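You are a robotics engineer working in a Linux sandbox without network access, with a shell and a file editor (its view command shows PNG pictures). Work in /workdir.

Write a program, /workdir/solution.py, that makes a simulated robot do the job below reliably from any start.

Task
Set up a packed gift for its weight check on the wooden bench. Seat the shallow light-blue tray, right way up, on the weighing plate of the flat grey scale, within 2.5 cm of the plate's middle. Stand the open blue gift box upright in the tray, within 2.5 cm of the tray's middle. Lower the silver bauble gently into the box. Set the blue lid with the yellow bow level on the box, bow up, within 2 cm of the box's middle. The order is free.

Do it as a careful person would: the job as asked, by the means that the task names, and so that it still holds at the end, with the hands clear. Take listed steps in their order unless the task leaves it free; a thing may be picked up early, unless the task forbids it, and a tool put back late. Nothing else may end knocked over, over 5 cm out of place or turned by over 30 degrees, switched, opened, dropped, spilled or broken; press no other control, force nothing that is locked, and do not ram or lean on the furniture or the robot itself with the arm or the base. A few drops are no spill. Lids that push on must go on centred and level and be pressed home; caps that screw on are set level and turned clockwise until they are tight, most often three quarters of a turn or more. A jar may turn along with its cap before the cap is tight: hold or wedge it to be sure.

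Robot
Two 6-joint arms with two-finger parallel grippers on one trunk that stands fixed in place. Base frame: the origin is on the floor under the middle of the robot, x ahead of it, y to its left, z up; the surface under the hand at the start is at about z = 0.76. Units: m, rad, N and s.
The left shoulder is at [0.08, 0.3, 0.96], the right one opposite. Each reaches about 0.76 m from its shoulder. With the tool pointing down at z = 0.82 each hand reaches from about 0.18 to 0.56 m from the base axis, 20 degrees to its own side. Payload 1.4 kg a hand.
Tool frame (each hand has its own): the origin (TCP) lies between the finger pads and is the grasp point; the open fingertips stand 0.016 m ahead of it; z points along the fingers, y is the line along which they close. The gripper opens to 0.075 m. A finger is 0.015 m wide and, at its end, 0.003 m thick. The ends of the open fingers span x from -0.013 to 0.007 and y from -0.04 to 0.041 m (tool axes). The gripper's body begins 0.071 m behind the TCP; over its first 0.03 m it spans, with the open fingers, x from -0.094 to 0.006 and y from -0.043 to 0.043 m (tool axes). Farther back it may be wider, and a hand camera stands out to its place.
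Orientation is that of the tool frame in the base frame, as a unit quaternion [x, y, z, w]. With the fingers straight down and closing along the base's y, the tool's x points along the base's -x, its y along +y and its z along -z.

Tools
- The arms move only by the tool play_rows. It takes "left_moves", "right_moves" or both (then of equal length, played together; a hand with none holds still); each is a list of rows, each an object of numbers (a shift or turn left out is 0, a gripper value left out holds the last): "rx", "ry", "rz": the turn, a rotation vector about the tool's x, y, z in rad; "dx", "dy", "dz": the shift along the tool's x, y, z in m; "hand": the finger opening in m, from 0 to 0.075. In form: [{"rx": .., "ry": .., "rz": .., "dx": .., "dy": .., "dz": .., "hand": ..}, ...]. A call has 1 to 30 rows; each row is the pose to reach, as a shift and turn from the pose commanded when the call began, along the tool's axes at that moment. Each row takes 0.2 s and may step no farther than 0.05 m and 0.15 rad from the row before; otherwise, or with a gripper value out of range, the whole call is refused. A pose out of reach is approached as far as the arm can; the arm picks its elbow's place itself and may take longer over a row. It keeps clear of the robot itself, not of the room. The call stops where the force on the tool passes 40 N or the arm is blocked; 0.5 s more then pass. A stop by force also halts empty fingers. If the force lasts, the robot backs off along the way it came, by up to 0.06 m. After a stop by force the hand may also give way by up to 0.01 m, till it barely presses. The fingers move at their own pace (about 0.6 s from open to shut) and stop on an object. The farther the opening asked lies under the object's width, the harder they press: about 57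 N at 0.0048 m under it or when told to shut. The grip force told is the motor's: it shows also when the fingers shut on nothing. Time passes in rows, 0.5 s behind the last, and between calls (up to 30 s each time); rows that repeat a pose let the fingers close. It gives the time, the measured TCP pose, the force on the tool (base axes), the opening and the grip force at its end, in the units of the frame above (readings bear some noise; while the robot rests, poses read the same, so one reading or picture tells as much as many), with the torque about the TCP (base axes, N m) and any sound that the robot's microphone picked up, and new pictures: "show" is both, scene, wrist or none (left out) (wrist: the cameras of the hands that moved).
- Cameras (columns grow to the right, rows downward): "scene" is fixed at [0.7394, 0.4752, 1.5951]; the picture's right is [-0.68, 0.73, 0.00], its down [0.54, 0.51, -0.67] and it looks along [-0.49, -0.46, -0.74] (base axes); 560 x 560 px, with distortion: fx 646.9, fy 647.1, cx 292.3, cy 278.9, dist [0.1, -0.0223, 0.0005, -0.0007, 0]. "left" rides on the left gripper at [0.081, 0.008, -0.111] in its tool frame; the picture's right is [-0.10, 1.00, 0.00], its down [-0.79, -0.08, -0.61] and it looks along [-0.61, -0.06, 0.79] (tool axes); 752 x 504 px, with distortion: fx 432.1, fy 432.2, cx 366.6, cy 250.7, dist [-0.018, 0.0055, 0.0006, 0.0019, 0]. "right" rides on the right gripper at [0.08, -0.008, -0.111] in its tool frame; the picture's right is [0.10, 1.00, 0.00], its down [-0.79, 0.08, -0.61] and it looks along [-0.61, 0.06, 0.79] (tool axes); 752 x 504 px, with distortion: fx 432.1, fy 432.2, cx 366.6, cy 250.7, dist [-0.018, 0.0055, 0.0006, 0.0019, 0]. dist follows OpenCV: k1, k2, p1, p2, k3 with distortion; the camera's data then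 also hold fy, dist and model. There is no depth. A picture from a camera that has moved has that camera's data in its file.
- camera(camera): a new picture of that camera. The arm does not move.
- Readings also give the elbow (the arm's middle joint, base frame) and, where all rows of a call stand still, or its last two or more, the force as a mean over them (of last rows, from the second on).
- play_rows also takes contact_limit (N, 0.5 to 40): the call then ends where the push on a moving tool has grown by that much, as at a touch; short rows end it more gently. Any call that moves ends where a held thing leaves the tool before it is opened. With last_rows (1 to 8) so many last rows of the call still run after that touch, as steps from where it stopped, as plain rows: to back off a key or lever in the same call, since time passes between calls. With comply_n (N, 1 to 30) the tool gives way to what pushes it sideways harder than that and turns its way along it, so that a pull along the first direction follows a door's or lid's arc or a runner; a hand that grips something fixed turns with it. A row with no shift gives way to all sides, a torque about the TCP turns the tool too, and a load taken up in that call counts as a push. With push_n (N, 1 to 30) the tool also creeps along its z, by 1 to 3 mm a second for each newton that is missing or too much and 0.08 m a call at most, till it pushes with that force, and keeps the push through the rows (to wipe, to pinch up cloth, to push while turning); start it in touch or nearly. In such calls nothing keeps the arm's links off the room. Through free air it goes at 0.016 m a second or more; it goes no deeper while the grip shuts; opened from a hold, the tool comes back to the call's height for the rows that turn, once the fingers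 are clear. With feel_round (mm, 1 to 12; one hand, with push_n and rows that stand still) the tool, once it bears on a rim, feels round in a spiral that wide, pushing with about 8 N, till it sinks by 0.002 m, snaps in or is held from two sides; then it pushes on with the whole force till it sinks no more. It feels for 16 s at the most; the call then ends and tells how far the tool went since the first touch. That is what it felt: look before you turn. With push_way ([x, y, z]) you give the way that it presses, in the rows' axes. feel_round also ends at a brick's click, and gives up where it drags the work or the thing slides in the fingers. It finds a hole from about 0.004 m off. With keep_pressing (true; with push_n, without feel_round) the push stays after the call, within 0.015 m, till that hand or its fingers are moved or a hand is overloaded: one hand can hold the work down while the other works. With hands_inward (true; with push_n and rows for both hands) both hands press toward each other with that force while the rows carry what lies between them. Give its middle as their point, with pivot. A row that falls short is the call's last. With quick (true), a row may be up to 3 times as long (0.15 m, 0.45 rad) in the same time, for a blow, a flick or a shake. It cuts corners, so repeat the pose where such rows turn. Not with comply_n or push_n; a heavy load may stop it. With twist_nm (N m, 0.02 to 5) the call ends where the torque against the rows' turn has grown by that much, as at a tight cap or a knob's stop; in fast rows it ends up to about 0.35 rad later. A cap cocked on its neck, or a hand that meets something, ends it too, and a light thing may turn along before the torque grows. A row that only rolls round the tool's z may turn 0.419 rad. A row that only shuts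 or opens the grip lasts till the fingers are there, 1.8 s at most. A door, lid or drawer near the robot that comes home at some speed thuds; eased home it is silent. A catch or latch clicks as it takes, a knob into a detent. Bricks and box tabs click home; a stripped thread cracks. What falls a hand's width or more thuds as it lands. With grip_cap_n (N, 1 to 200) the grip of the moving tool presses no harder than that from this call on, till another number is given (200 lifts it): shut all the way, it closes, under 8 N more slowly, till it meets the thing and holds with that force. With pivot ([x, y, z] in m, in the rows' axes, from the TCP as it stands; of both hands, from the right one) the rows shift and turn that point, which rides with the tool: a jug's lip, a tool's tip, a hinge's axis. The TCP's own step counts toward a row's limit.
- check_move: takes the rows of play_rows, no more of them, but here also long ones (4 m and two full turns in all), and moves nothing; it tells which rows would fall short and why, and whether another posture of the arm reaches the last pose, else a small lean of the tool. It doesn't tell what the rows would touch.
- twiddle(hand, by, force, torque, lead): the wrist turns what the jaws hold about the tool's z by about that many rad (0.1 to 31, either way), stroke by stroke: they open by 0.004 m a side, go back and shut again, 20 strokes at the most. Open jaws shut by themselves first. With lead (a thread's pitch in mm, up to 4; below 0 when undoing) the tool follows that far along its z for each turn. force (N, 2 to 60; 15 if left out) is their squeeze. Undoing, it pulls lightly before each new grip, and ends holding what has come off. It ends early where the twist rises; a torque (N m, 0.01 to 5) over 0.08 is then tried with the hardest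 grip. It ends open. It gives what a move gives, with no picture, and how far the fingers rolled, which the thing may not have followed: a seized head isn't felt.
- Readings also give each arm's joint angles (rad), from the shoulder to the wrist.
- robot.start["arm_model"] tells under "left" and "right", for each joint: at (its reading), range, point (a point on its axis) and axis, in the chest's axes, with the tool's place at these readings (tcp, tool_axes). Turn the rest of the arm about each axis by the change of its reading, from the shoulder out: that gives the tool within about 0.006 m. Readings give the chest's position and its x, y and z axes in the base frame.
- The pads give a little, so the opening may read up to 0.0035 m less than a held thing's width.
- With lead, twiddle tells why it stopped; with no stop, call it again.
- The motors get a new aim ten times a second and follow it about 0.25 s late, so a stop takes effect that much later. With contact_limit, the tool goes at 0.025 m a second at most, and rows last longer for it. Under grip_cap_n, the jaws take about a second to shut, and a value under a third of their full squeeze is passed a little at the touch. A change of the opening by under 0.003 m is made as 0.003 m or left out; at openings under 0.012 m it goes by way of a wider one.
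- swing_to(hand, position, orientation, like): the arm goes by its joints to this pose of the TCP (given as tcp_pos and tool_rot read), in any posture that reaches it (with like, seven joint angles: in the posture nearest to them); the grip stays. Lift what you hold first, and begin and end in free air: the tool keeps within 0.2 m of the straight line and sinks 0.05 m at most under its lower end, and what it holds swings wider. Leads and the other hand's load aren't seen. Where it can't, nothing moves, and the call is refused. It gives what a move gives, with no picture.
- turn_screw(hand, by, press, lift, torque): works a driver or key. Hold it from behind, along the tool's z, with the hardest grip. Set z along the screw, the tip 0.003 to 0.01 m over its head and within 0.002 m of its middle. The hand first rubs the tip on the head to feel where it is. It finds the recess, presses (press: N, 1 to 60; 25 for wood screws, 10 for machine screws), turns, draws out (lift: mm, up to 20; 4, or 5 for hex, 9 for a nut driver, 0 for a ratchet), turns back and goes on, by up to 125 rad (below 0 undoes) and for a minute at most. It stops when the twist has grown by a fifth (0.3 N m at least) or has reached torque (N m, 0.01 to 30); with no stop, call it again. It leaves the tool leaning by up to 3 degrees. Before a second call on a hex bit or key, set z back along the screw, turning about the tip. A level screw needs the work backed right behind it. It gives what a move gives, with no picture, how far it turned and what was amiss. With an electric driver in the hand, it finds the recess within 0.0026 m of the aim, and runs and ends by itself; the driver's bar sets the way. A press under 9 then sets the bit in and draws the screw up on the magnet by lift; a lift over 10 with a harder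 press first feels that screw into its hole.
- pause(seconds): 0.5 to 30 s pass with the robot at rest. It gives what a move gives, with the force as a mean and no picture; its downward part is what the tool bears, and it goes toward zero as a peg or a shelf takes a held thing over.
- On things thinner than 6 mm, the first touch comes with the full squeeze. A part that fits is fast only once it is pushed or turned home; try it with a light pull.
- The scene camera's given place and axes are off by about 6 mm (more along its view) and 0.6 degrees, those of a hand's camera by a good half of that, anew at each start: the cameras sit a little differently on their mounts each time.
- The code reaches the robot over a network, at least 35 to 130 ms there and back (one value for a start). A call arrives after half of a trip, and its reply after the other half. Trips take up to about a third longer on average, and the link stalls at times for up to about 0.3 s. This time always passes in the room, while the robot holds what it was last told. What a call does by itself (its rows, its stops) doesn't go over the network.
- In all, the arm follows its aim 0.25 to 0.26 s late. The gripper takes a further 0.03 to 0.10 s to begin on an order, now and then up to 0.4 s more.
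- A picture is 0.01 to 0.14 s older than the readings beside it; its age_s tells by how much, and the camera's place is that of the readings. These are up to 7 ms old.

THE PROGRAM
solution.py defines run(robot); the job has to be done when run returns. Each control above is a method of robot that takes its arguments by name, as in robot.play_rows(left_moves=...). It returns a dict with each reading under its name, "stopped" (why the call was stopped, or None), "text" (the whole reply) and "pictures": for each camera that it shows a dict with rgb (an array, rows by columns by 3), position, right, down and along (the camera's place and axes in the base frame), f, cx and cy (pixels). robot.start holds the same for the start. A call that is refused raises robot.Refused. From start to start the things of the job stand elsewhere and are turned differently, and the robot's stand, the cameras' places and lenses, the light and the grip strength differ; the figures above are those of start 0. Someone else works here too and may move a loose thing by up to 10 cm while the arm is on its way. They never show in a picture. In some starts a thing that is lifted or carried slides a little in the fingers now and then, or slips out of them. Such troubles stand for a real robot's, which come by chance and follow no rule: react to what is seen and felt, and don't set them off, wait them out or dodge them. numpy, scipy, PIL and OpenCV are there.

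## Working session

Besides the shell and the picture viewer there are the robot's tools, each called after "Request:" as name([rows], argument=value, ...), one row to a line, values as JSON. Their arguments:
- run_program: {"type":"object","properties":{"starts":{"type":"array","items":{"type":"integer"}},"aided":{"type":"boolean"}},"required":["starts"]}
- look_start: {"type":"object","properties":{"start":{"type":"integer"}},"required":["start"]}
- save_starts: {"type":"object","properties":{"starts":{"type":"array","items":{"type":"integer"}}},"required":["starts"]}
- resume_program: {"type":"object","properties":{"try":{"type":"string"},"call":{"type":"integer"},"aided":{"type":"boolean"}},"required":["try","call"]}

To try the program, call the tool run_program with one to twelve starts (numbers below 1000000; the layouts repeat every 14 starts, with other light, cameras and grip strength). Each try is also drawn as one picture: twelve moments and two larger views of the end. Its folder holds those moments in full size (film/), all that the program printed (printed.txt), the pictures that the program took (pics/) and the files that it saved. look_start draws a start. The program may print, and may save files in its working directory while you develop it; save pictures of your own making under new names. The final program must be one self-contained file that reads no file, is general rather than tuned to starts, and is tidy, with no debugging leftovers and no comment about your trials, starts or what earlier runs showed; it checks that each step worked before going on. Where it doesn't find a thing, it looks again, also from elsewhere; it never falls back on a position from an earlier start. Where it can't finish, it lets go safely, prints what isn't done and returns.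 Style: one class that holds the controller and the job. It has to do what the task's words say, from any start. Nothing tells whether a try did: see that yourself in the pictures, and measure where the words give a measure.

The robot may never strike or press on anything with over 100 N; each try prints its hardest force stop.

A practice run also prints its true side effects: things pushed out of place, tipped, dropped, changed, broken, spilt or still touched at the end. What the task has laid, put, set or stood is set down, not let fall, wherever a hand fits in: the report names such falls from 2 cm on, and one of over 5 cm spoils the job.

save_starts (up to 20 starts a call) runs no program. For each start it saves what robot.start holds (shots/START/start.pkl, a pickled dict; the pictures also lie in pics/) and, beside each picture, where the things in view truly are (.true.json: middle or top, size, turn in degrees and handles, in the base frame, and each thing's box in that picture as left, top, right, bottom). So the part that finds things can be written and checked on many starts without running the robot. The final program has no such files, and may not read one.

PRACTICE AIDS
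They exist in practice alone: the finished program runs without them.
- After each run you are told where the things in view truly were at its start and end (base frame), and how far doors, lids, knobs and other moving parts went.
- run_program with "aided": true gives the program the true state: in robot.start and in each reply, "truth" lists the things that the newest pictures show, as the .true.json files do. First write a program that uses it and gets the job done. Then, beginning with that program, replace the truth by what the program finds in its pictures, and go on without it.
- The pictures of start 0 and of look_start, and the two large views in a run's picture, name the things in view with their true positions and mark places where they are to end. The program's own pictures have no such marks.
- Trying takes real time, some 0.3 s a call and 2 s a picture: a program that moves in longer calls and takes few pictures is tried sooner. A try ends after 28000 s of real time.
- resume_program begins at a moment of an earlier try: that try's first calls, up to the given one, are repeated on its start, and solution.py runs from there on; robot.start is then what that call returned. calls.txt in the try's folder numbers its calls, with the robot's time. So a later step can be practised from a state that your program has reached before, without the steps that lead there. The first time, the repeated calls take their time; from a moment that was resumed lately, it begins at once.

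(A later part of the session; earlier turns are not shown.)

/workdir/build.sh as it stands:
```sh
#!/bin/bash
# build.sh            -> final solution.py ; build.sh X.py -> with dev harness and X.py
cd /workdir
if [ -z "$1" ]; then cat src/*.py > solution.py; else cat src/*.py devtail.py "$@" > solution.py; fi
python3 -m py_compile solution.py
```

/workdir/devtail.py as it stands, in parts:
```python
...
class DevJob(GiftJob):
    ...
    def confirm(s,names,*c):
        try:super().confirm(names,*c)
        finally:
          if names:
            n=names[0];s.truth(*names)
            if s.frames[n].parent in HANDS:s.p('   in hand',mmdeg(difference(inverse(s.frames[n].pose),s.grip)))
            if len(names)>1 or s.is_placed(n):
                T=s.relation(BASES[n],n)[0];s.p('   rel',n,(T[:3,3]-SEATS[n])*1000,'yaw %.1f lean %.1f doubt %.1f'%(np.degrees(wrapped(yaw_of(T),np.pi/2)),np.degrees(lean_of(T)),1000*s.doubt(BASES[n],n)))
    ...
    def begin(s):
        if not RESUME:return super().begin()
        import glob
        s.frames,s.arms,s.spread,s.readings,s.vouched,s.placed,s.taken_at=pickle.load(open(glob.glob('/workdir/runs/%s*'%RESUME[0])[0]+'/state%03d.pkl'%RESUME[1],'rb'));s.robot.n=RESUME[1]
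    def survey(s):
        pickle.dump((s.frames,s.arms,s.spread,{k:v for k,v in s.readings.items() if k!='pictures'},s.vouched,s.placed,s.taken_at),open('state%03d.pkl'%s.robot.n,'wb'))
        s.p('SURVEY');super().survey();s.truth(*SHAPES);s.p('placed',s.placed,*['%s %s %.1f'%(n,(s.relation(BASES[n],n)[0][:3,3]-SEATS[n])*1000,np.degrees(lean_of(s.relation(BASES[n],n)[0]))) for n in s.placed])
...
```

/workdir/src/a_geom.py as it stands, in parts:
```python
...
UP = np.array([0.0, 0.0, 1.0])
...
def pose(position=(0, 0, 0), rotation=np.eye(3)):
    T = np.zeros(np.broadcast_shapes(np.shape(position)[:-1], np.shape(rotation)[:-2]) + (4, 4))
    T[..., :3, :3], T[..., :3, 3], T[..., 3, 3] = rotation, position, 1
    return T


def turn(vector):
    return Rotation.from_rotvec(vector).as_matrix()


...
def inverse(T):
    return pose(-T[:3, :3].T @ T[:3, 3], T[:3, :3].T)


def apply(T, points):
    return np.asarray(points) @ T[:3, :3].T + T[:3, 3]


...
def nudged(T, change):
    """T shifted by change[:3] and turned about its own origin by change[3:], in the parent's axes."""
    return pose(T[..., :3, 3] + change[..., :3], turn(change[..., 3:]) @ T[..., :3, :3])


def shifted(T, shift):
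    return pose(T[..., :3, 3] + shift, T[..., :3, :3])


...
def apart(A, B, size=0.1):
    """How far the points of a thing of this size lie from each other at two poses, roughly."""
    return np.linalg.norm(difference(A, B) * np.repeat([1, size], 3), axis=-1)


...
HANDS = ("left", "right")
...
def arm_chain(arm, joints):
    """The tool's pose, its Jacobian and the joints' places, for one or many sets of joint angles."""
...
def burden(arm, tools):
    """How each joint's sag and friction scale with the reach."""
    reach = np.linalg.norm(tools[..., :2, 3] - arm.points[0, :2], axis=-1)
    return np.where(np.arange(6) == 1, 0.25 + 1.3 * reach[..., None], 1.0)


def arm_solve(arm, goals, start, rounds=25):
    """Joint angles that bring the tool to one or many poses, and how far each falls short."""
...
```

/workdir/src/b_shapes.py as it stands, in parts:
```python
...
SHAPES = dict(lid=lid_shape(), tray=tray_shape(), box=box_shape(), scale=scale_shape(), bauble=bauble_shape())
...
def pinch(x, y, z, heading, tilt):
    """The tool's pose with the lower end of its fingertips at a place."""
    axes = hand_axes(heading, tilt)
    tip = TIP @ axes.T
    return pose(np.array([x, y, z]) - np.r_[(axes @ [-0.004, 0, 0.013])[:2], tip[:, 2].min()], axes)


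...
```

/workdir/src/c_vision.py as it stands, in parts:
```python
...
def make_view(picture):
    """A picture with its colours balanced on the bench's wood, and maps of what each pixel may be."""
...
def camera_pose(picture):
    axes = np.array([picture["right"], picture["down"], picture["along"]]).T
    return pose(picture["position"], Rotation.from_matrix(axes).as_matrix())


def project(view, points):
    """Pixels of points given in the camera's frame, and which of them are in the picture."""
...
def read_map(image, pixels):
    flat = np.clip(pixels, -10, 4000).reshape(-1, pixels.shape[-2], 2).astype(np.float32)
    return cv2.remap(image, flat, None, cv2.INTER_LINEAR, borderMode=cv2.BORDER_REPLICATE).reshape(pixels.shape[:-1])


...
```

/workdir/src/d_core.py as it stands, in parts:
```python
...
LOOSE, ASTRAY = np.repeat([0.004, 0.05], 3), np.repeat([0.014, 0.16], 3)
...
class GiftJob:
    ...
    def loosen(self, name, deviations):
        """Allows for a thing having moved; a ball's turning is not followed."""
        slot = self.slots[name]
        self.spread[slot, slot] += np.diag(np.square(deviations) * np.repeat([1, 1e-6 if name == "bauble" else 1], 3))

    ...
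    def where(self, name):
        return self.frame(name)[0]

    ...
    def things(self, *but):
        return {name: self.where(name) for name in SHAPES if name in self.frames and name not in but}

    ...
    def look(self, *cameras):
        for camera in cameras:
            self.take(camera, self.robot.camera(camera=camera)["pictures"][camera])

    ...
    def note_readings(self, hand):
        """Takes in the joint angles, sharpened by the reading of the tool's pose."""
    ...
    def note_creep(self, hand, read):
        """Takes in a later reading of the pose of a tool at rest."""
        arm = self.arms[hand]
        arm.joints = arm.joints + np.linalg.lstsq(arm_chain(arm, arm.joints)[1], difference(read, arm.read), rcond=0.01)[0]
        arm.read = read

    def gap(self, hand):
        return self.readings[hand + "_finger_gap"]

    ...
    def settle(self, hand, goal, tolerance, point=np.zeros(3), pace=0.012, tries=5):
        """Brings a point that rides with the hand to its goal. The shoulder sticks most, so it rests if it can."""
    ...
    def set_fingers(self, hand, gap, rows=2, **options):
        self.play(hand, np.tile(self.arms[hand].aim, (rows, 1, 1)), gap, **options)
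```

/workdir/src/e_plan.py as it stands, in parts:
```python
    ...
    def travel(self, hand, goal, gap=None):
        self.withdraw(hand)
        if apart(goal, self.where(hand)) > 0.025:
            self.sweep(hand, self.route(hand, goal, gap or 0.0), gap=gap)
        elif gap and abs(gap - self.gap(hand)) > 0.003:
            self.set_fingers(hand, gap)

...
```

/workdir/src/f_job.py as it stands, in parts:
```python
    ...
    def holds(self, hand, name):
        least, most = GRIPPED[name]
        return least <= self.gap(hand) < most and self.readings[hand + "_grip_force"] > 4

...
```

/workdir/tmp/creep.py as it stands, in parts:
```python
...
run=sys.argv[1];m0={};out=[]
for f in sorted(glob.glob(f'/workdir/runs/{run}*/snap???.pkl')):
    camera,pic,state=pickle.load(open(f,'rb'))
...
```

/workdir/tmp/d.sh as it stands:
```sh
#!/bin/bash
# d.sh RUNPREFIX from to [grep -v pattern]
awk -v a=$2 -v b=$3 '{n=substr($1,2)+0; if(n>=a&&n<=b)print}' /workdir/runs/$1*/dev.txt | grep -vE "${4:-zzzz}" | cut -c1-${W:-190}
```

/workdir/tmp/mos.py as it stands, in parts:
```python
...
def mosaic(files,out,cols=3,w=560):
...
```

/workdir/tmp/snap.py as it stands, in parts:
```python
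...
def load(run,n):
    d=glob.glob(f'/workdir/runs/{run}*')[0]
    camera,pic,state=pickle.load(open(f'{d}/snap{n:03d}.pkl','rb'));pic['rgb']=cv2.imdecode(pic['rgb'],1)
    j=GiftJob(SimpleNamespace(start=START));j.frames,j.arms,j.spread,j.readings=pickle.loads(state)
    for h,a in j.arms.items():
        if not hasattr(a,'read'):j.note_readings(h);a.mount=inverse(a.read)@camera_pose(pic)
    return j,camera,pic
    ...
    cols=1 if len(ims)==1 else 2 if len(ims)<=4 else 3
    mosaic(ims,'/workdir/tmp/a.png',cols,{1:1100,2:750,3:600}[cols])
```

Request:
resume_program(try="runs/014_start4", call=91, aided=true)

```text
start 4: the program ran to its end; ended at 262 s after 39 calls; force stops 0; side effects: none; picture: runs/015_start4/film.png
truly, at the start (base frame, m): weighing tray middle [0.504, 0.295, 0.766], turned -90.0 degrees; parcel scale pan top [0.658, -0.02, 0.778], turned -90.0 degrees; gift box middle [0.556, -0.221, 0.808], turned 19.0 degrees; weighing tray floor top [0.504, 0.295, 0.762], turned -90.0 degrees; round bauble middle [0.711, 0.164, 0.797], turned 55.0 degrees; gift box top [0.556, -0.221, 0.764], turned 19.0 degrees; box lid middle [0.421, 0.087, 0.786], turned -3.0 degrees; parcel scale tare button middle [0.554, -0.075, 0.779], slid to -0.0 (shut 0.0, open 0.002); tall glitter penguin middle [0.682, 0.351, 0.942], turned -98.0 degrees; stock card middle [0.625, -0.45, 0.76], turned -87.0 degrees; small glitter penguin middle [0.441, 0.63, 0.886], turned -90.0 degrees; ink pad middle [0.75, -0.38, 0.768], turned -90.0 degrees; parcel scale middle [0.64, -0.02, 0.769], turned -90.0 degrees
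truly, at the end (base frame, m): weighing tray middle [0.653, -0.023, 0.784], turned -90.0 degrees; gift box middle [0.652, -0.022, 0.828], turned 0.0 degrees; round bauble middle [0.628, 0.154, 0.785], turned 130.0 degrees; box lid middle [0.421, 0.087, 0.786], turned -3.0 degrees; tall glitter penguin middle [0.682, 0.351, 0.942], turned -98.0 degrees; parcel scale middle [0.64, -0.02, 0.769], turned -90.0 degrees; top right bench drawer middle [0.57, 0.12, 0.629], slid to 0.0 (shut 0.0, open 0.42); parcel scale tare button middle [0.554, -0.075, 0.779], slid to -0.0 (shut 0.0, open 0.002); price checker middle [0.985, 0.298, 0.995], turned -90.0 degrees; printer switch middle [0.963, -0.04, 0.85], turned to 9.0 degrees (shut 9.0, open -9.0); data cable middle [1.034, 0.078, 0.764]; print key middle [0.963, -0.11, 0.849], slid to -0.0 (shut 0.0, open 0.002); price checker switch middle [1.092, 0.205, 0.807], turned to 9.0 degrees (shut 9.0, open -9.0); ticket printer middle [1.01, -0.08, 0.804], turned -90.0 degrees; middle right bench drawer middle [0.57, 0.12, 0.442], slid to 0.0 (shut 0.0, open 0.42); printer lid middle [1.053, -0.08, 0.854], turned to -0.0 degrees (shut 0.0, open 100.0)
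truly, parts that move: parcel scale tare button slides from 0 (shut) to 2 (open) mm: -0 at the start, -0 to -0 on the way, -0 at the end; printer switch turns from 9 (shut) to -9 (open) degrees: 9 at the start, 9 to 9 on the way, 9 at the end; print key slides from 0 (shut) to 2 (open) mm: -0 at the start, -0 to -0 on the way, -0 at the end; turntable plate turns from 0 (shut) to 360 (open) degrees: -0 at the start, -0 to -0 on the way, -0 at the end; printer lid turns from 0 (shut) to 100 (open) degrees: -0 at the start, -0 to -0 on the way, -0 at the end; top right bench drawer slides from 0 (shut) to 420 (open) mm: 0 at the start, 0 to 0 on the way, 0 at the end; price checker switch turns from 9 (shut) to -9 (open) degrees: 9 at the start, 9 to 9 on the way, 9 at the end; middle right bench drawer slides from 0 (shut) to 420 (open) mm: 0 at the start, 0 to 0 on the way, 0 at the end
trial 57 5 1.5 actual [ 4.3 -0.3  0.7] gap 0.0137 9.8 moved [-4.1 -0.3 -0. ] [([0.706, 0.163, 0.797], 8)]
Traceback (most recent call last):
  File "solution.py", line 1595, in run
    try:j.run()
        ~~~~~^^
  File "solution.py", line 1589, in run
    s.set_fingers(hand,0.0,6,grip_cap_n=15);s.loosen(name,LOOSE);s.confirm([name],hand)
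                                                                 ~~~~~~~~~^^^^^^^^^^^^^
  File "solution.py", line 1545, in confirm
    try:super().confirm(names,*c)
        ~~~~~~~~~~~~~~~^^^^^^^^^^
  File "solution.py", line 1310, in confirm
    raise Trouble(f"the {name} is not where it was")
<run_path>.Trouble: the bauble is not where it was
```

```bash
cd /workdir; W=200 tmp/d.sh 015_start4 91 140 "truth (tray|box|lid)"
```

```text
#91 SURVEY
#93 glide left 334 to [270. 270. 980.] top 980 err [-1.3 -0.2 -0.8 -0.5  0.3 -0.5] F [-2.1, 0.1, -2.5] gap 0.075
#95 glide right 434 to [ 270. -270.  980.] top 980 err [ 1.4  0.2 -0.4 -0.  -0.3 -0.2] F [-2.6, 0.1, -1.7] gap 0.0748
#96 look scene pic 3  lid:56/0/1.00/0.98/s0 tray:29/0/0.78/0.91/s1 box:58/0/0.84/0.99/s1 scale:42/0/0.98/0.70/s1 bauble:22/0/0.73/0.97/s3
#97 look left pic 4  lid:92/0/0.96/0.93/s1 (tray:13/0/1.00/0.91) box:37/0/1.00/0.97/s0 scale:22/0/1.00/0.77/s3 bauble:38/1/0.93/0.74/s2
#98 look right pic 5  lid:86/0/1.00/0.84/s2 (tray:18/0/1.00/0.91) box:56/0/1.00/0.98/s1 scale:21/0/1.00/0.81/s1
#98    truth bauble [0.711, 0.164, 0.797] [0.76, 0.835] 55.0 0 est [718.1 158.7 789.9] yaw -1.5 lean 0.0
#98 placed {'box', 'tray'} box [ 0.9  0.8 -0.4] 0.1 tray [ 3.  -4.7  0.2] 0.3
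#100 glide left 441 to [677. 155. 885.] top 980 err [1.1 2.8 1.4 0.4 0.2 0.7] F [-6.0, 2.4, -0.8] gap 0.0359
#101 look left pic 6  (tray:10/0/1.00/0.40) box:53/6/0.88/0.88/s3 (scale:13/0/1.00/0.68) bauble:42/0/0.88/0.93/s1
#101    truth bauble [0.711, 0.164, 0.797] [0.76, 0.835] 55.0 0 est [718.  158.8 789.8] yaw 0.0 lean 0.0
#102 glide left 45 to [710. 158. 855.] top 886 err [-0.5  0.6  1.1 -0.2  0.  -0.1] F [-7.4, 1.6, 1.4] gap 0.0359
#102 settle 1 calls miss 1.0
#103 fingers left 0.036 {} -> 0.0359 0.0 
#104 look left pic 7  (tray:17/0/1.00/0.40) (box:14/0/0.88/0.40) (scale:12/0/0.63/0.70) bauble:58/0/0.88/0.96/s0
#104    truth bauble [0.711, 0.164, 0.797] [0.76, 0.835] 55.0 0 est [718.  158.9 789.8] yaw 0.0 lean 0.0
#105 glide left 21 to [710. 158. 835.] top 856 err [ 0.6 -1.3  1.3 -0.2 -0.2 -0.1] F [-1.2, 0.5, 1.2] gap 0.0359
#109 settle 5 calls miss 2.1
#110 look left pic 8  (tray:11/6/0.52/0.65) box:24/0/0.89/0.40/s1 (scale:17/0/1.00/0.66) bauble:84/1/0.86/0.70/s8
#110    truth bauble [0.711, 0.164, 0.797] [0.76, 0.835] 55.0 0 est [718.2 158.8 789.8] yaw 0.0 lean 0.0
#115 settle 5 calls miss 1.2
#116 look left pic 9  (tray:15/5/0.68/0.66) box:30/0/0.88/0.40/s1 (scale:18/0/1.00/0.66) bauble:80/1/0.85/0.72/s5
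#116    truth bauble [0.711, 0.164, 0.797] [0.76, 0.835] 55.0 0 est [718.1 158.9 789.8] yaw -0.0 lean 0.0
#117 fingers left 0.0 {'grip_cap_n': 15} -> 0.0137 9.8 
#118 look left pic 10  (tray:15/4/0.68/0.65) box:32/0/0.89/0.40/s1 (scale:18/0/1.00/0.66) bauble:76/2/0.81/0.76/s3
#118    truth bauble [0.706, 0.163, 0.797] [0.754, 0.84] 54.0 8 est [713.9 158.6 789.8] yaw -0.0 lean 0.0
#119 fingers left 0.036 {} -> 0.0358 0.1 
#120 look left pic 11  (tray:13/5/0.57/0.65) box:34/0/0.87/0.70/s1 (scale:18/0/1.00/0.66) bauble:79/2/0.82/0.71/s2
#120    truth bauble [0.705, 0.165, 0.797] [0.754, 0.84] 54.0 9 est [713.7 160.  789.9] yaw -0.0 lean 0.0
#121 glide left 23 to [709. 160. 855.] top 855 err [ 0.1  0.3  1.2 -0.1 -0.2  0.3] F [3.3, -1.4, -1.8] gap 0.0358
#121 settle 1 calls miss 0.9
#122 fingers left 0.036 {} -> 0.0358 0.1 
#123 look left pic 12  (tray:16/0/0.89/0.40) (box:12/0/0.92/0.40) (scale:13/0/0.68/0.70) bauble:54/1/0.86/0.89/s0
#123    truth bauble [0.705, 0.165, 0.797] [0.754, 0.84] 54.0 9 est [713.7 160.1 789.9] yaw -0.0 lean 0.0
#124 glide left 21 to [709. 160. 835.] top 856 err [-0.4 -0.7 -1.1 -0.1  0.1 -0.2] F [-4.3, 1.7, 2.5] gap 0.0358
#125 settle 2 calls miss 0.4
#126 look left pic 13  (tray:15/3/0.68/0.66) box:29/0/0.88/0.40/s0 (scale:18/0/1.00/0.67) bauble:78/1/0.87/0.71/s0
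#126    truth bauble [0.705, 0.165, 0.797] [0.754, 0.84] 54.0 9 est [713.5 160.  789.9] yaw -0.0 lean 0.0
#127 settle 1 calls miss 0.6
#128 look left pic 14  (tray:13/3/0.59/0.66) box:31/0/0.89/0.40/s0 (scale:18/0/1.00/0.67) bauble:79/1/0.88/0.71/s1
#128    truth bauble [0.705, 0.165, 0.797] [0.754, 0.84] 54.0 9 est [713.5 160.  790. ] yaw -0.0 lean 0.0
#129 fingers left 0.0 {'grip_cap_n': 15} -> 0.0 0.2 
#130 look left pic 15  (tray:12/4/0.55/0.66) box:30/0/0.88/0.40/s0 (scale:18/0/1.00/0.67) (bauble:25/3/0.28/0.67)
#130 seek_near bauble False
#130    truth bauble [0.628, 0.154, 0.785] [0.729, 0.841] 130.0 131 est [713.5 160.  790. ] yaw -0.0 lean 0.0
```

```bash
cd /workdir && cat > tmp/x_pinch.py <<'E'
RESUME=('014_start4',91)
TRIALS=[(49,1,3),(49,1,5),(49,-2,3),(49,4,3),(49,1,1),(49,-4,3),(49,1,7),(49,7,2),(49,-6,3),(49,1,-1),(49,10,2),(49,-8,3)]
class Exp(DevJob):
    def run(s):
        s.begin();s.survey();hand='left';name='bauble';roll=np.zeros(3)
        for tilt,df,dh in TRIALS:
            hd=np.radians(5);grip=shifted(pinch(0,0,0.03,hd,np.radians(tilt)),np.array([df*np.cos(hd),df*np.sin(hd),dh])/1000+roll*1.13)
            s.frames[name].pose[:3,:3]=np.eye(3)
            above=lambda r,b=0:shifted(s.where(name)@grip@pose((0,0,-b)),UP*r)
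            if apart(s.where(hand),above(0))>0.1:
                s.travel(hand,above(0.028,0.04),0.036);s.confirm([name],hand)
            s.settle(hand,above(0.015),0.002);s.confirm([name],hand)
            for _ in range(2):
                s.settle(hand,above(0),0.0008);s.confirm([name],hand)
            e=(s.where(hand)[:3,3]-above(0)[:3,3])*1000;e=turn(-UP*hd)@e+[df,0,dh]
            before=s.where(name)[:3,3].copy()
            s.set_fingers(hand,0.0,6,grip_cap_n=15);s.loosen(name,LOOSE);s.look(hand)
            print('trial',tilt,df,dh,'actual',e,'gap',s.gap(hand),s.readings[hand+'_grip_force'],'moved',(s.where(name)[:3,3]-before)*1000,[(t['centre'],t['tilt']) for t in s.robot.truth if t['name']=='round bauble'])
            if not s.holds(hand,name):return
            s.set_fingers(hand,0.036,3);s.loosen(name,LOOSE);s.confirm([name],hand)
            roll+=(s.where(name)[:3,3]-before)*[1,1,0]
def run(robot):
    j=Exp(robot)
    try:j.run()
    except Exception:
        import traceback;print(traceback.format_exc()[-200:])
E
./build.sh tmp/x_pinch.py
```

```text
(no output)
```

Request:
resume_program(try="runs/014_start4", call=91, aided=true)

```text
start 4: the program ran to its end; ended at 245 s after 26 calls; force stops 0; side effects: bauble is still touched; picture: runs/016_start4/film.png
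truly, at the start (base frame, m): weighing tray middle [0.504, 0.295, 0.766], turned -90.0 degrees; parcel scale pan top [0.658, -0.02, 0.778], turned -90.0 degrees; gift box middle [0.556, -0.221, 0.808], turned 19.0 degrees; weighing tray floor top [0.504, 0.295, 0.762], turned -90.0 degrees; round bauble middle [0.711, 0.164, 0.797], turned 55.0 degrees; gift box top [0.556, -0.221, 0.764], turned 19.0 degrees; box lid middle [0.421, 0.087, 0.786], turned -3.0 degrees; parcel scale tare button middle [0.554, -0.075, 0.779], slid to -0.0 (shut 0.0, open 0.002); tall glitter penguin middle [0.682, 0.351, 0.942], turned -98.0 degrees; stock card middle [0.625, -0.45, 0.76], turned -87.0 degrees; small glitter penguin middle [0.441, 0.63, 0.886], turned -90.0 degrees; ink pad middle [0.75, -0.38, 0.768], turned -90.0 degrees; parcel scale middle [0.64, -0.02, 0.769], turned -90.0 degrees
truly, at the end (base frame, m): weighing tray middle [0.653, -0.023, 0.784], turned -90.0 degrees; gift box middle [0.652, -0.022, 0.828], turned 0.0 degrees; round bauble middle [0.716, 0.164, 0.797], turned 7.0 degrees; box lid middle [0.421, 0.087, 0.786], turned -3.0 degrees; tall glitter penguin middle [0.682, 0.351, 0.942], turned -98.0 degrees; parcel scale middle [0.64, -0.02, 0.769], turned -90.0 degrees; top right bench drawer middle [0.57, 0.12, 0.629], slid to 0.0 (shut 0.0, open 0.42); parcel scale tare button middle [0.554, -0.075, 0.779], slid to -0.0 (shut 0.0, open 0.002); price checker middle [0.985, 0.298, 0.995], turned -90.0 degrees; printer switch middle [0.963, -0.04, 0.85], turned to 9.0 degrees (shut 9.0, open -9.0); data cable middle [1.034, 0.078, 0.764]; print key middle [0.963, -0.11, 0.849], slid to -0.0 (shut 0.0, open 0.002); price checker switch middle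 [1.092, 0.205, 0.807], turned to 9.0 degrees (shut 9.0, open -9.0); ticket printer middle [1.01, -0.08, 0.804], turned -90.0 degrees; printer lid middle [1.053, -0.08, 0.854], turned to -0.0 degrees (shut 0.0, open 100.0); middle right bench drawer middle [0.57, 0.12, 0.442], slid to 0.0 (shut 0.0, open 0.42)
truly, parts that move: parcel scale tare button slides from 0 (shut) to 2 (open) mm: -0 at the start, -0 to -0 on the way, -0 at the end; print key slides from 0 (shut) to 2 (open) mm: -0 at the start, -0 to -0 on the way, -0 at the end; printer switch turns from 9 (shut) to -9 (open) degrees: 9 at the start, 9 to 9 on the way, 9 at the end; turntable switch turns from 9 (shut) to -9 (open) degrees: 9 at the start, 9 to 9 on the way, 9 at the end; printer lid turns from 0 (shut) to 100 (open) degrees: -0 at the start, -0 to -0 on the way, -0 at the end; top right bench drawer slides from 0 (shut) to 420 (open) mm: 0 at the start, 0 to 0 on the way, 0 at the end; price checker switch turns from 9 (shut) to -9 (open) degrees: 9 at the start, 9 to 9 on the way, 9 at the end; middle right bench drawer slides from 0 (shut) to 420 (open) mm: 0 at the start, 0 to 0 on the way, 0 at the end
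trial 49 1 3 actual [1.6 0.4 3.6] gap 0.0008 5.7 moved [4.2 0.5 0. ] [([0.716, 0.164, 0.797], 3)]
```

```bash
cd /workdir && cat > tmp/t21.py <<'E'
exec(open('/workdir/tmp/snap.py').read().split("if __name__")[0])
np.set_printoptions(precision=1)
run=sys.argv[1];a,b=int(sys.argv[2]),int(sys.argv[3])
d=glob.glob(f'/workdir/runs/{run}*')[0];log=pickle.load(open(d+'/log.pkl','rb'))
n0=max(n for n in range(a) if glob.glob(d+'/snap%03d.pkl'%n))
j,c,p=load(run,n0)
for n in range(n0+1,b+1):
    name,k,o=log[n-1]
    if name!='play_rows':continue
    hand='left' if 'left_moves' in k else 'right';arm=j.arms[hand];r=k[hand+'_moves'][-1]
    q0=arm.joints.copy();aim0=arm_solve(arm,arm.aim,q0)[0];T0=arm.read
    arm.aim=nudged(np.eye(4),np.array([r[x] for x in('dx','dy','dz','rx','ry','rz')]));arm.aim=arm_chain(arm,aim0)[0]@arm.aim
    j.readings=o;j.note_readings(hand);aim1=arm_solve(arm,arm.aim,arm.joints)[0]
    print(n,len(k[hand+'_moves']),'aim step',(aim1-aim0)*1000,'moved',(arm.joints-q0)*1000,'lag',(aim1-arm.joints)*1000,'tool',(arm.read-T0)[:3,3]*1000)
print(arm.drag.T*1000,burden(arm,arm.read))
E
python3 tmp/t21.py 014_start4 106 110; python3 tmp/t21.py 014_start10 148 152;python3 tmp/t21.py 014_start10 37 47; python3 tmp/t21.py 014_start3 70 78
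```

```text
106 10 aim step [  3.   42.4  49.  -95.5  -2.4   1.2] moved [  3.5  47.1  18.1 -66.3  -0.3  -0.1] lag [  2.6  13.2  16.8 -22.3  -6.8   5. ] tool [  1.1  -2.6 -26.4]
107 6 aim step [ -7.3 -15.7  -3.8  26.7   0.4   0.5] moved [-4.  -1.  14.1  1.8 -2.9  4.7] lag [-0.7 -1.6 -1.2  2.6 -3.5  0.8] tool [-3.6  2.5 -5.3]
108 6 aim step [  6.9  -1.  -15.8  -0.1  15.6  -8.7] moved [  2.9   1.5 -16.9   4.4   3.3  -1.4] lag [ 3.3 -4.1 -0.1 -2.   8.8 -6.6] tool [ 3.2 -1.8  5. ]
109 6 aim step [  0.2   1.5  12.5 -16.9   0.3  -1.7] moved [  0.6  -2.    5.1 -15.2   4.3   1.3] lag [ 2.9 -0.5  7.3 -3.6  4.8 -9.6] tool [1.7 0.  1.7]
110 6 aim step [ -0.7  -2.1   7.1  12.3 -14.2  -2.1] moved [ 0.9 -0.5 12.4  3.4 -4.7 -5.3] lag [ 1.3 -2.1  2.   5.2 -4.8 -6.4] tool [-4.  -0.5 -5.2]
[[-0.2  0.6 -6.2 -2.4  1.6  0.1]
 [ 3.4 15.1  6.1  8.4  6.7  3.7]] [1.  1.1 1.  1.  1.  1. ]
148 11 aim step [   3.8   37.    58.4 -100.4   -1.     3.2] moved [  1.   35.3  48.2 -93.6  -5.9   1.2] lag [ 1.6 14.4  5.3 -4.2 -6.1  7.2] tool [  1.4  -1.9 -26.4]
149 6 aim step [  1.6 -16.4   4.   13.4  13.1   0.5] moved [ 0.7 -0.8 12.4  2.2  4.   5.8] lag [ 2.6 -1.2 -3.1  7.   3.   1.8] tool [-3.5  0.5 -5. ]
150 6 aim step [  0.7  -0.8  -5.9 -18.4   0.7  -9. ] moved [  0.3  -0.4  -3.1 -10.5   2.6  -2.5] lag [ 3.  -1.6 -5.9 -1.   1.1 -4.6] tool [ 2.7 -0.1  3.2]
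151 6 aim step [ 0.5 -0.4 -0.9 16.5 -9.2 -0.6] moved [-2.4 -0.4 -3.7 12.6 -3.4 -1.7] lag [ 5.8 -1.6 -3.1  2.9 -4.7 -3.6] tool [-1.1  1.2 -0.3]
152 6 aim step [  1.7  -0.4  10.5 -16.4  10.1  -0.3] moved [ 3.7 -0.  -0.8 -3.2  3.6  0.2] lag [  3.8  -1.9   8.2 -10.3   1.8  -4.2] tool [ 0.5 -1.9  0.9]
[[-3.3 -3.2 -1.3 -3.3 -6.   1.3]
 [ 2.1 14.5  4.   6.5  4.4  3.5]] [1.  1.1 1.  1.  1.  1. ]
37 7 aim step [ 2.8  0.  -2.8 -1.7 -7.   3.8] moved [  2.2   1.8  -4.  -12.8  -3.8   5.1] lag [ 4.6 -2.4  0.4 -9.7 -5.8  8. ] tool [ 2.4 -3.6  2. ]
38 6 aim step [ 0.5 -1.1  2.3 13.9 -1.4 -8.9] moved [ 2.   0.3 18.1  6.1 -2.3 -0.9] lag [  3.1  -3.8 -15.4  -1.9  -4.8   0. ] tool [-6.   1.1 -7.8]
39 7 aim step [ -5.3   0.3 -11.5 -15.8   1.4  -0.6] moved [ -3.2  -1.6 -31.6  -4.5  -0.3  -1.1] lag [  1.   -1.9   4.7 -13.2  -3.1   0.5] tool [ 9.1 -2.1 13.5]
40 8 aim step [ 5.  -1.6 12.9 16.3  2.  -0.9] moved [ 3.4  1.9 19.   4.1 -0.1 -1.7] lag [ 2.7 -5.4 -1.3 -1.1 -1.   1.3] tool [-6.1  0.6 -8.9]
43 7 aim step [  3.1  52.2 -36.6   7.2   9.7  13.5] moved [  1.5  32.7 -18.5   9.5   6.6   6.8] lag [  4.3  14.2 -19.4  -3.4   2.    8.1] tool [ -1.6   0.6 -14. ]
44 6 aim step [  0.1 -15.8   3.1 -19.  -11.2  -8.4] moved [  0.1  -1.  -18.6  -7.   -5.7  -2. ] lag [  4.3  -0.7   2.3 -15.3  -3.4   1.7] tool [ 5.4 -3.5  8.3]
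45 7 aim step [-0.2 -1.   8.9 14.3  8.9  0.2] moved [-0.6  1.4 20.3  2.7  0.9 -2. ] lag [ 4.7 -3.1 -9.1 -3.7  4.5  3.9] tool [-5.1  3.1 -8.8]
46 6 aim step [ -0.2   1.4  -7.7 -13.    0.8   6.8] moved [  1.   -0.4 -15.5  -2.8   5.2   3.8] lag [  3.5  -1.2  -1.3 -14.    0.1   6.9] tool [ 4.1 -1.9  6.5]
47 6 aim step [-4.6 -0.4  5.4 14.6 -9.6 -8.4] moved [-2.3  2.   8.4  6.6 -5.8 -3.2] lag [ 1.2 -3.6 -4.3 -5.9 -3.7  1.7] tool [-3.1  2.2 -5.3]
[[ 1.1 -3.3 -9.6 -5.6  1.2  4.7]
 [ 2.3 14.5  5.   6.4  4.9  4. ]] [1.  1.1 1.  1.  1.  1. ]
70 7 aim step [  4.5  -2.3  -0.2 -13.1  18.8   9.8] moved [  4.5  -0.  -12.8  -4.7   9.4  12.8] lag [  2.4  -9.6   0.8 -14.4   3.   11.6] tool [3.1 3.2 5.4]
71 7 aim step [ -3.9  -0.   16.5  14.7 -20.1   0.2] moved [ -0.5   0.5  19.5   8.2 -10.4   9.1] lag [ -1.  -10.1  -2.2  -7.8  -6.7   2.6] tool [-6.1 -0.9 -8.4]
72 7 aim step [ -2.2   0.5 -14.5 -13.7  14.1 -18.8] moved [ -1.7  -0.3 -17.7  -4.1   6.7  -8.2] lag [ -1.4  -9.3   1.1 -17.5   0.7  -7.9] tool [ 5.3 -0.2  7.1]
73 6 aim step [  5.4  -0.3  13.5   9.1 -14.   -1.2] moved [ 3.2  0.2 19.8 -2.3 -4.1 -9.3] lag [ 0.7 -9.8 -5.2 -6.2 -9.2  0.2] tool [-4.8  0.2 -7.1]
74 6 aim step [ -8.5   0.2 -11.9   1.9  10.   15.3] moved [-5.7 -0.4 -3.1  0.3  2.1  6.5] lag [ -2.1  -9.2 -14.   -4.6  -1.4   9. ] tool [ 2.  -2.8  1.3]
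77 9 aim step [  1.5  29.2  80.5 -96.6  -9.8   4.2] moved [  0.7  15.2  50.6 -70.4  -4.6   7.5] lag [ -1.4   4.7  15.8 -30.7  -6.6   5.7] tool [  1.6   2.4 -19. ]
78 7 aim step [ -2.5 -15.6   1.6  -2.   13.1 -15.4] moved [ -2.5  -0.8  17.3 -17.4   2.   -5.2] lag [ -1.5 -10.    0.  -15.3   4.4  -4.4] tool [ 0.1 -2.1 -3.8]
[[ -1.1  -9.6  -3.1 -12.    1.7   4.4]
 [  3.7  15.8   7.5   6.2   9.    7.1]] [1. 1. 1. 1. 1. 1.]
```

```bash
cd /workdir && cat > tmp/t22.py <<'E'
exec(open('/workdir/tmp/snap.py').read().split("if __name__")[0])
ims=[]
for spec in sys.argv[1:]:
    run,last=spec.split(':');d=glob.glob(f'/workdir/runs/{run}*')[0]
    xs,ys,zs=np.arange(0.3,0.85,0.01),np.arange(-0.5,0.55,0.01),np.arange(0.79,1.0,0.02)
    P=np.stack(np.meshgrid(xs,ys,zs,indexing='ij'),-1).reshape(-1,3);free=np.zeros(len(P));t=0
    for f in sorted(glob.glob(d+'/snap???.pkl')):
        n=int(f[-7:-4])
        if n>int(last):break
        j,c,p=load(run,n);v=make_view(p);t0=time.time()
        if c in HANDS:j.note_creep(c,camera_pose(p)@inverse(j.arms[c].mount))
        px,seen=project(v,apply(inverse(j.where(c+'_camera'*(c in HANDS))),P))
        m=cv2.erode(v.colours['wood'],np.ones((7,7)))
        free+=seen*(read_map(m,px.reshape(len(xs),-1,2)).ravel()>0.95);t+=time.time()-t0
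    print(run,t)
    F=free.reshape(len(xs),len(ys),len(zs))
    row=[]
    for k in (0,2,4,6,9):
        im=np.where(F[:,:,k]>1,255,np.where(F[:,:,k]>0,150,0)).astype(np.uint8);im=cv2.cvtColor(cv2.resize(im[::-1,::-1],None,fx=3.4,fy=3.4,interpolation=0),cv2.COLOR_GRAY2BGR)
        for n,T in j.things().items():cv2.circle(im,(int((0.545-T[1,3])*340),int((0.845-T[0,3])*340)),int(SHAPES[n].half.min()*340),(0,0,255),1)
        cv2.putText(im,'%.2f'%zs[k],(150,180),0,0.5,(255,0,0),2);row.append(im)
    ims.append(np.hstack(row))
cv2.imwrite('/workdir/tmp/a.png',np.vstack(ims))
E
python3 tmp/t22.py 014_start4:5 014_start4:98 014_start10:5 014_start10:105 014_start3:6 014_start3:97
```

```text
014_start4 0.01194453239440918
014_start4 0.12111568450927734
014_start10 0.007638216018676758
014_start10 0.13655710220336914
014_start3 0.008323907852172852
014_start3 0.1278088092803955
```

View /workdir/tmp/a.png

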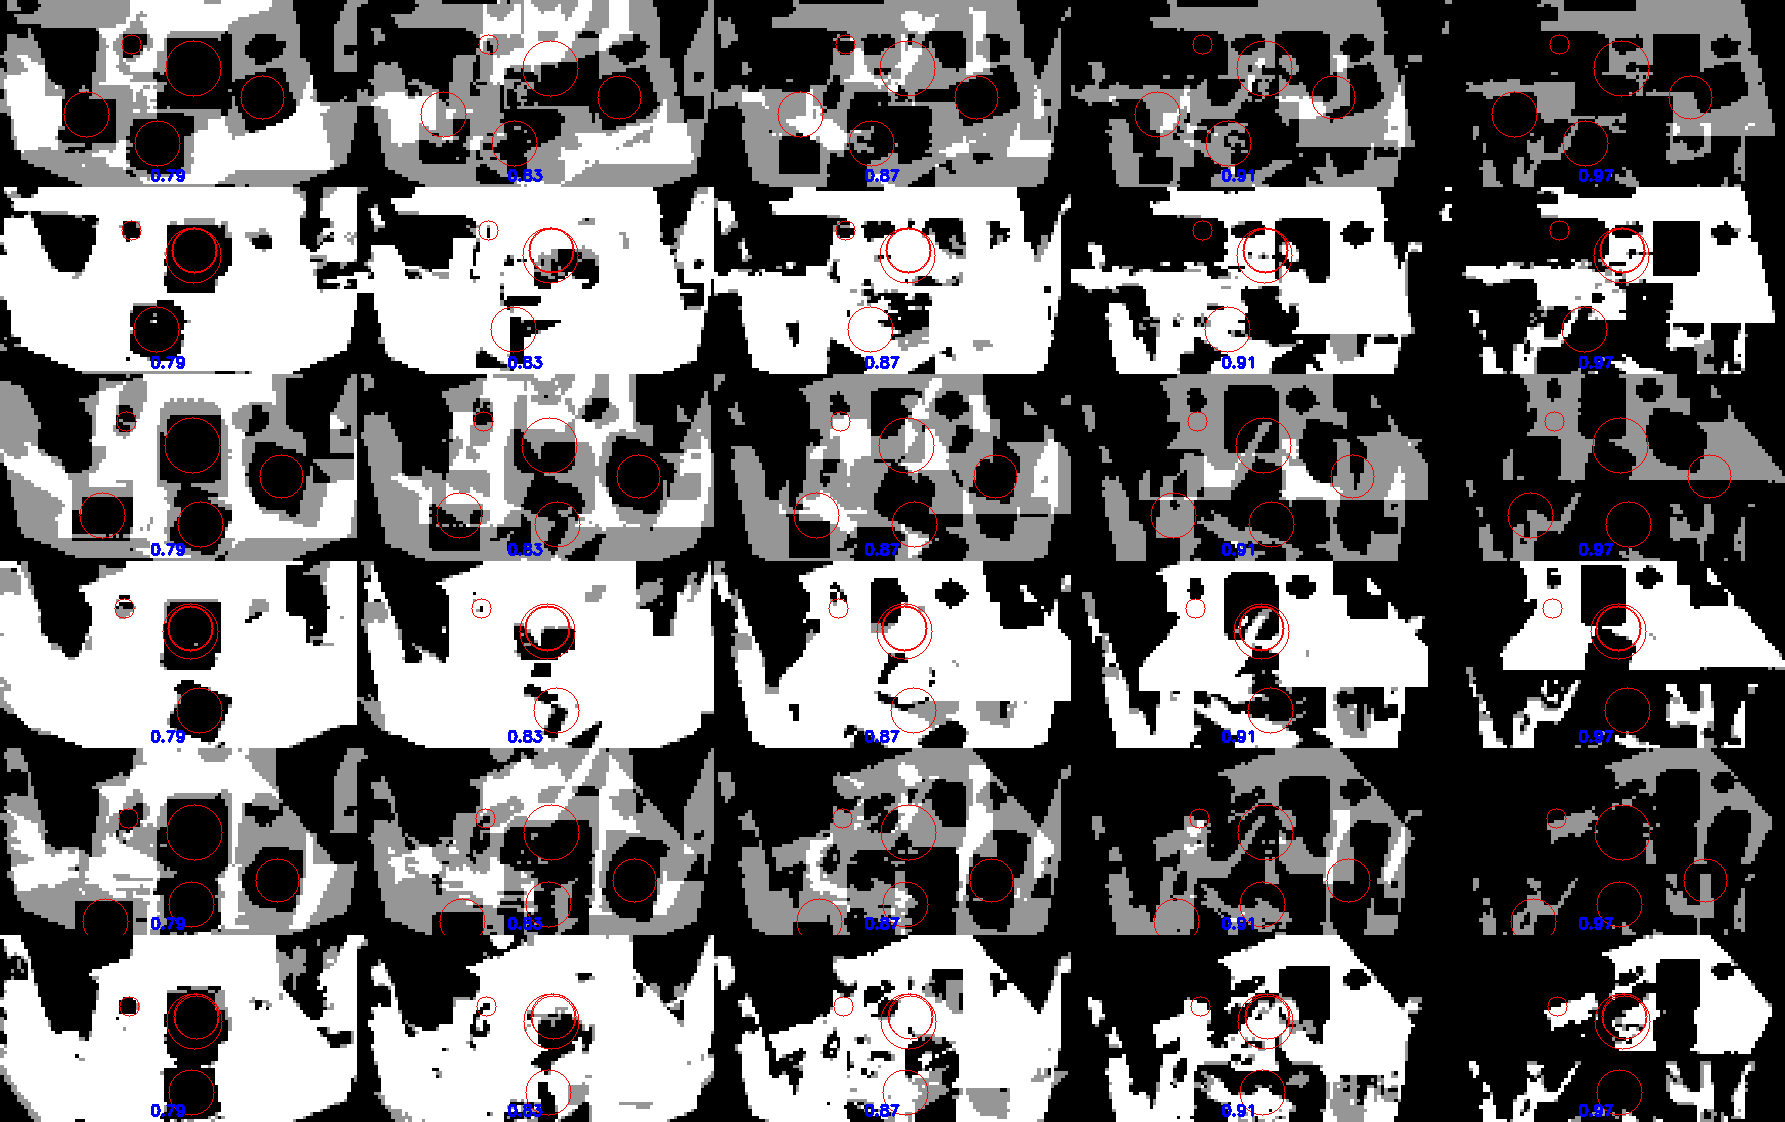

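```bash
cd /workdir && ls runs/016_start4/snap* runs/015_start4/snap* | tr '\n' ' '; python3 - <<'E'
exec(open('/workdir/tmp/snap.py').read().split("if __name__")[0])
ims=[]
l16=sorted(int(f[-7:-4]) for f in glob.glob('/workdir/runs/016_start4/snap*'))
for run,n in (('016_start4',l16[-2]),('016_start4',l16[-1]),('015_start4',116),('015_start4',118),('014_start10',154),('014_start10',158)):
    j,c,p=load(run,n);im=p['rgb'][::-1,::-1,::-1]
    im=cv2.resize(im[260:380,325:445],None,fx=5,fy=5,interpolation=cv2.INTER_CUBIC);im=((im/255)**0.6*255).astype(np.uint8)
    cv2.putText(im,run+' '+str(n),(5,30),0,1,(0,0,255),2);ims.append(im)
mosaic([ims[i] for i in (0,2,4,1,3,5)],'/workdir/tmp/a.png',3,600)
E
```

```text
runs/015_start4/snap096.pkl runs/015_start4/snap097.pkl runs/015_start4/snap098.pkl runs/015_start4/snap101.pkl runs/015_start4/snap104.pkl runs/015_start4/snap110.pkl runs/015_start4/snap116.pkl runs/015_start4/snap118.pkl runs/015_start4/snap120.pkl runs/015_start4/snap123.pkl runs/015_start4/snap126.pkl runs/015_start4/snap128.pkl runs/015_start4/snap130.pkl runs/016_start4/snap096.pkl runs/016_start4/snap097.pkl runs/016_start4/snap098.pkl runs/016_start4/snap101.pkl runs/016_start4/snap103.pkl runs/016_start4/snap109.pkl runs/016_start4/snap115.pkl runs/016_start4/snap117.pkl 
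```

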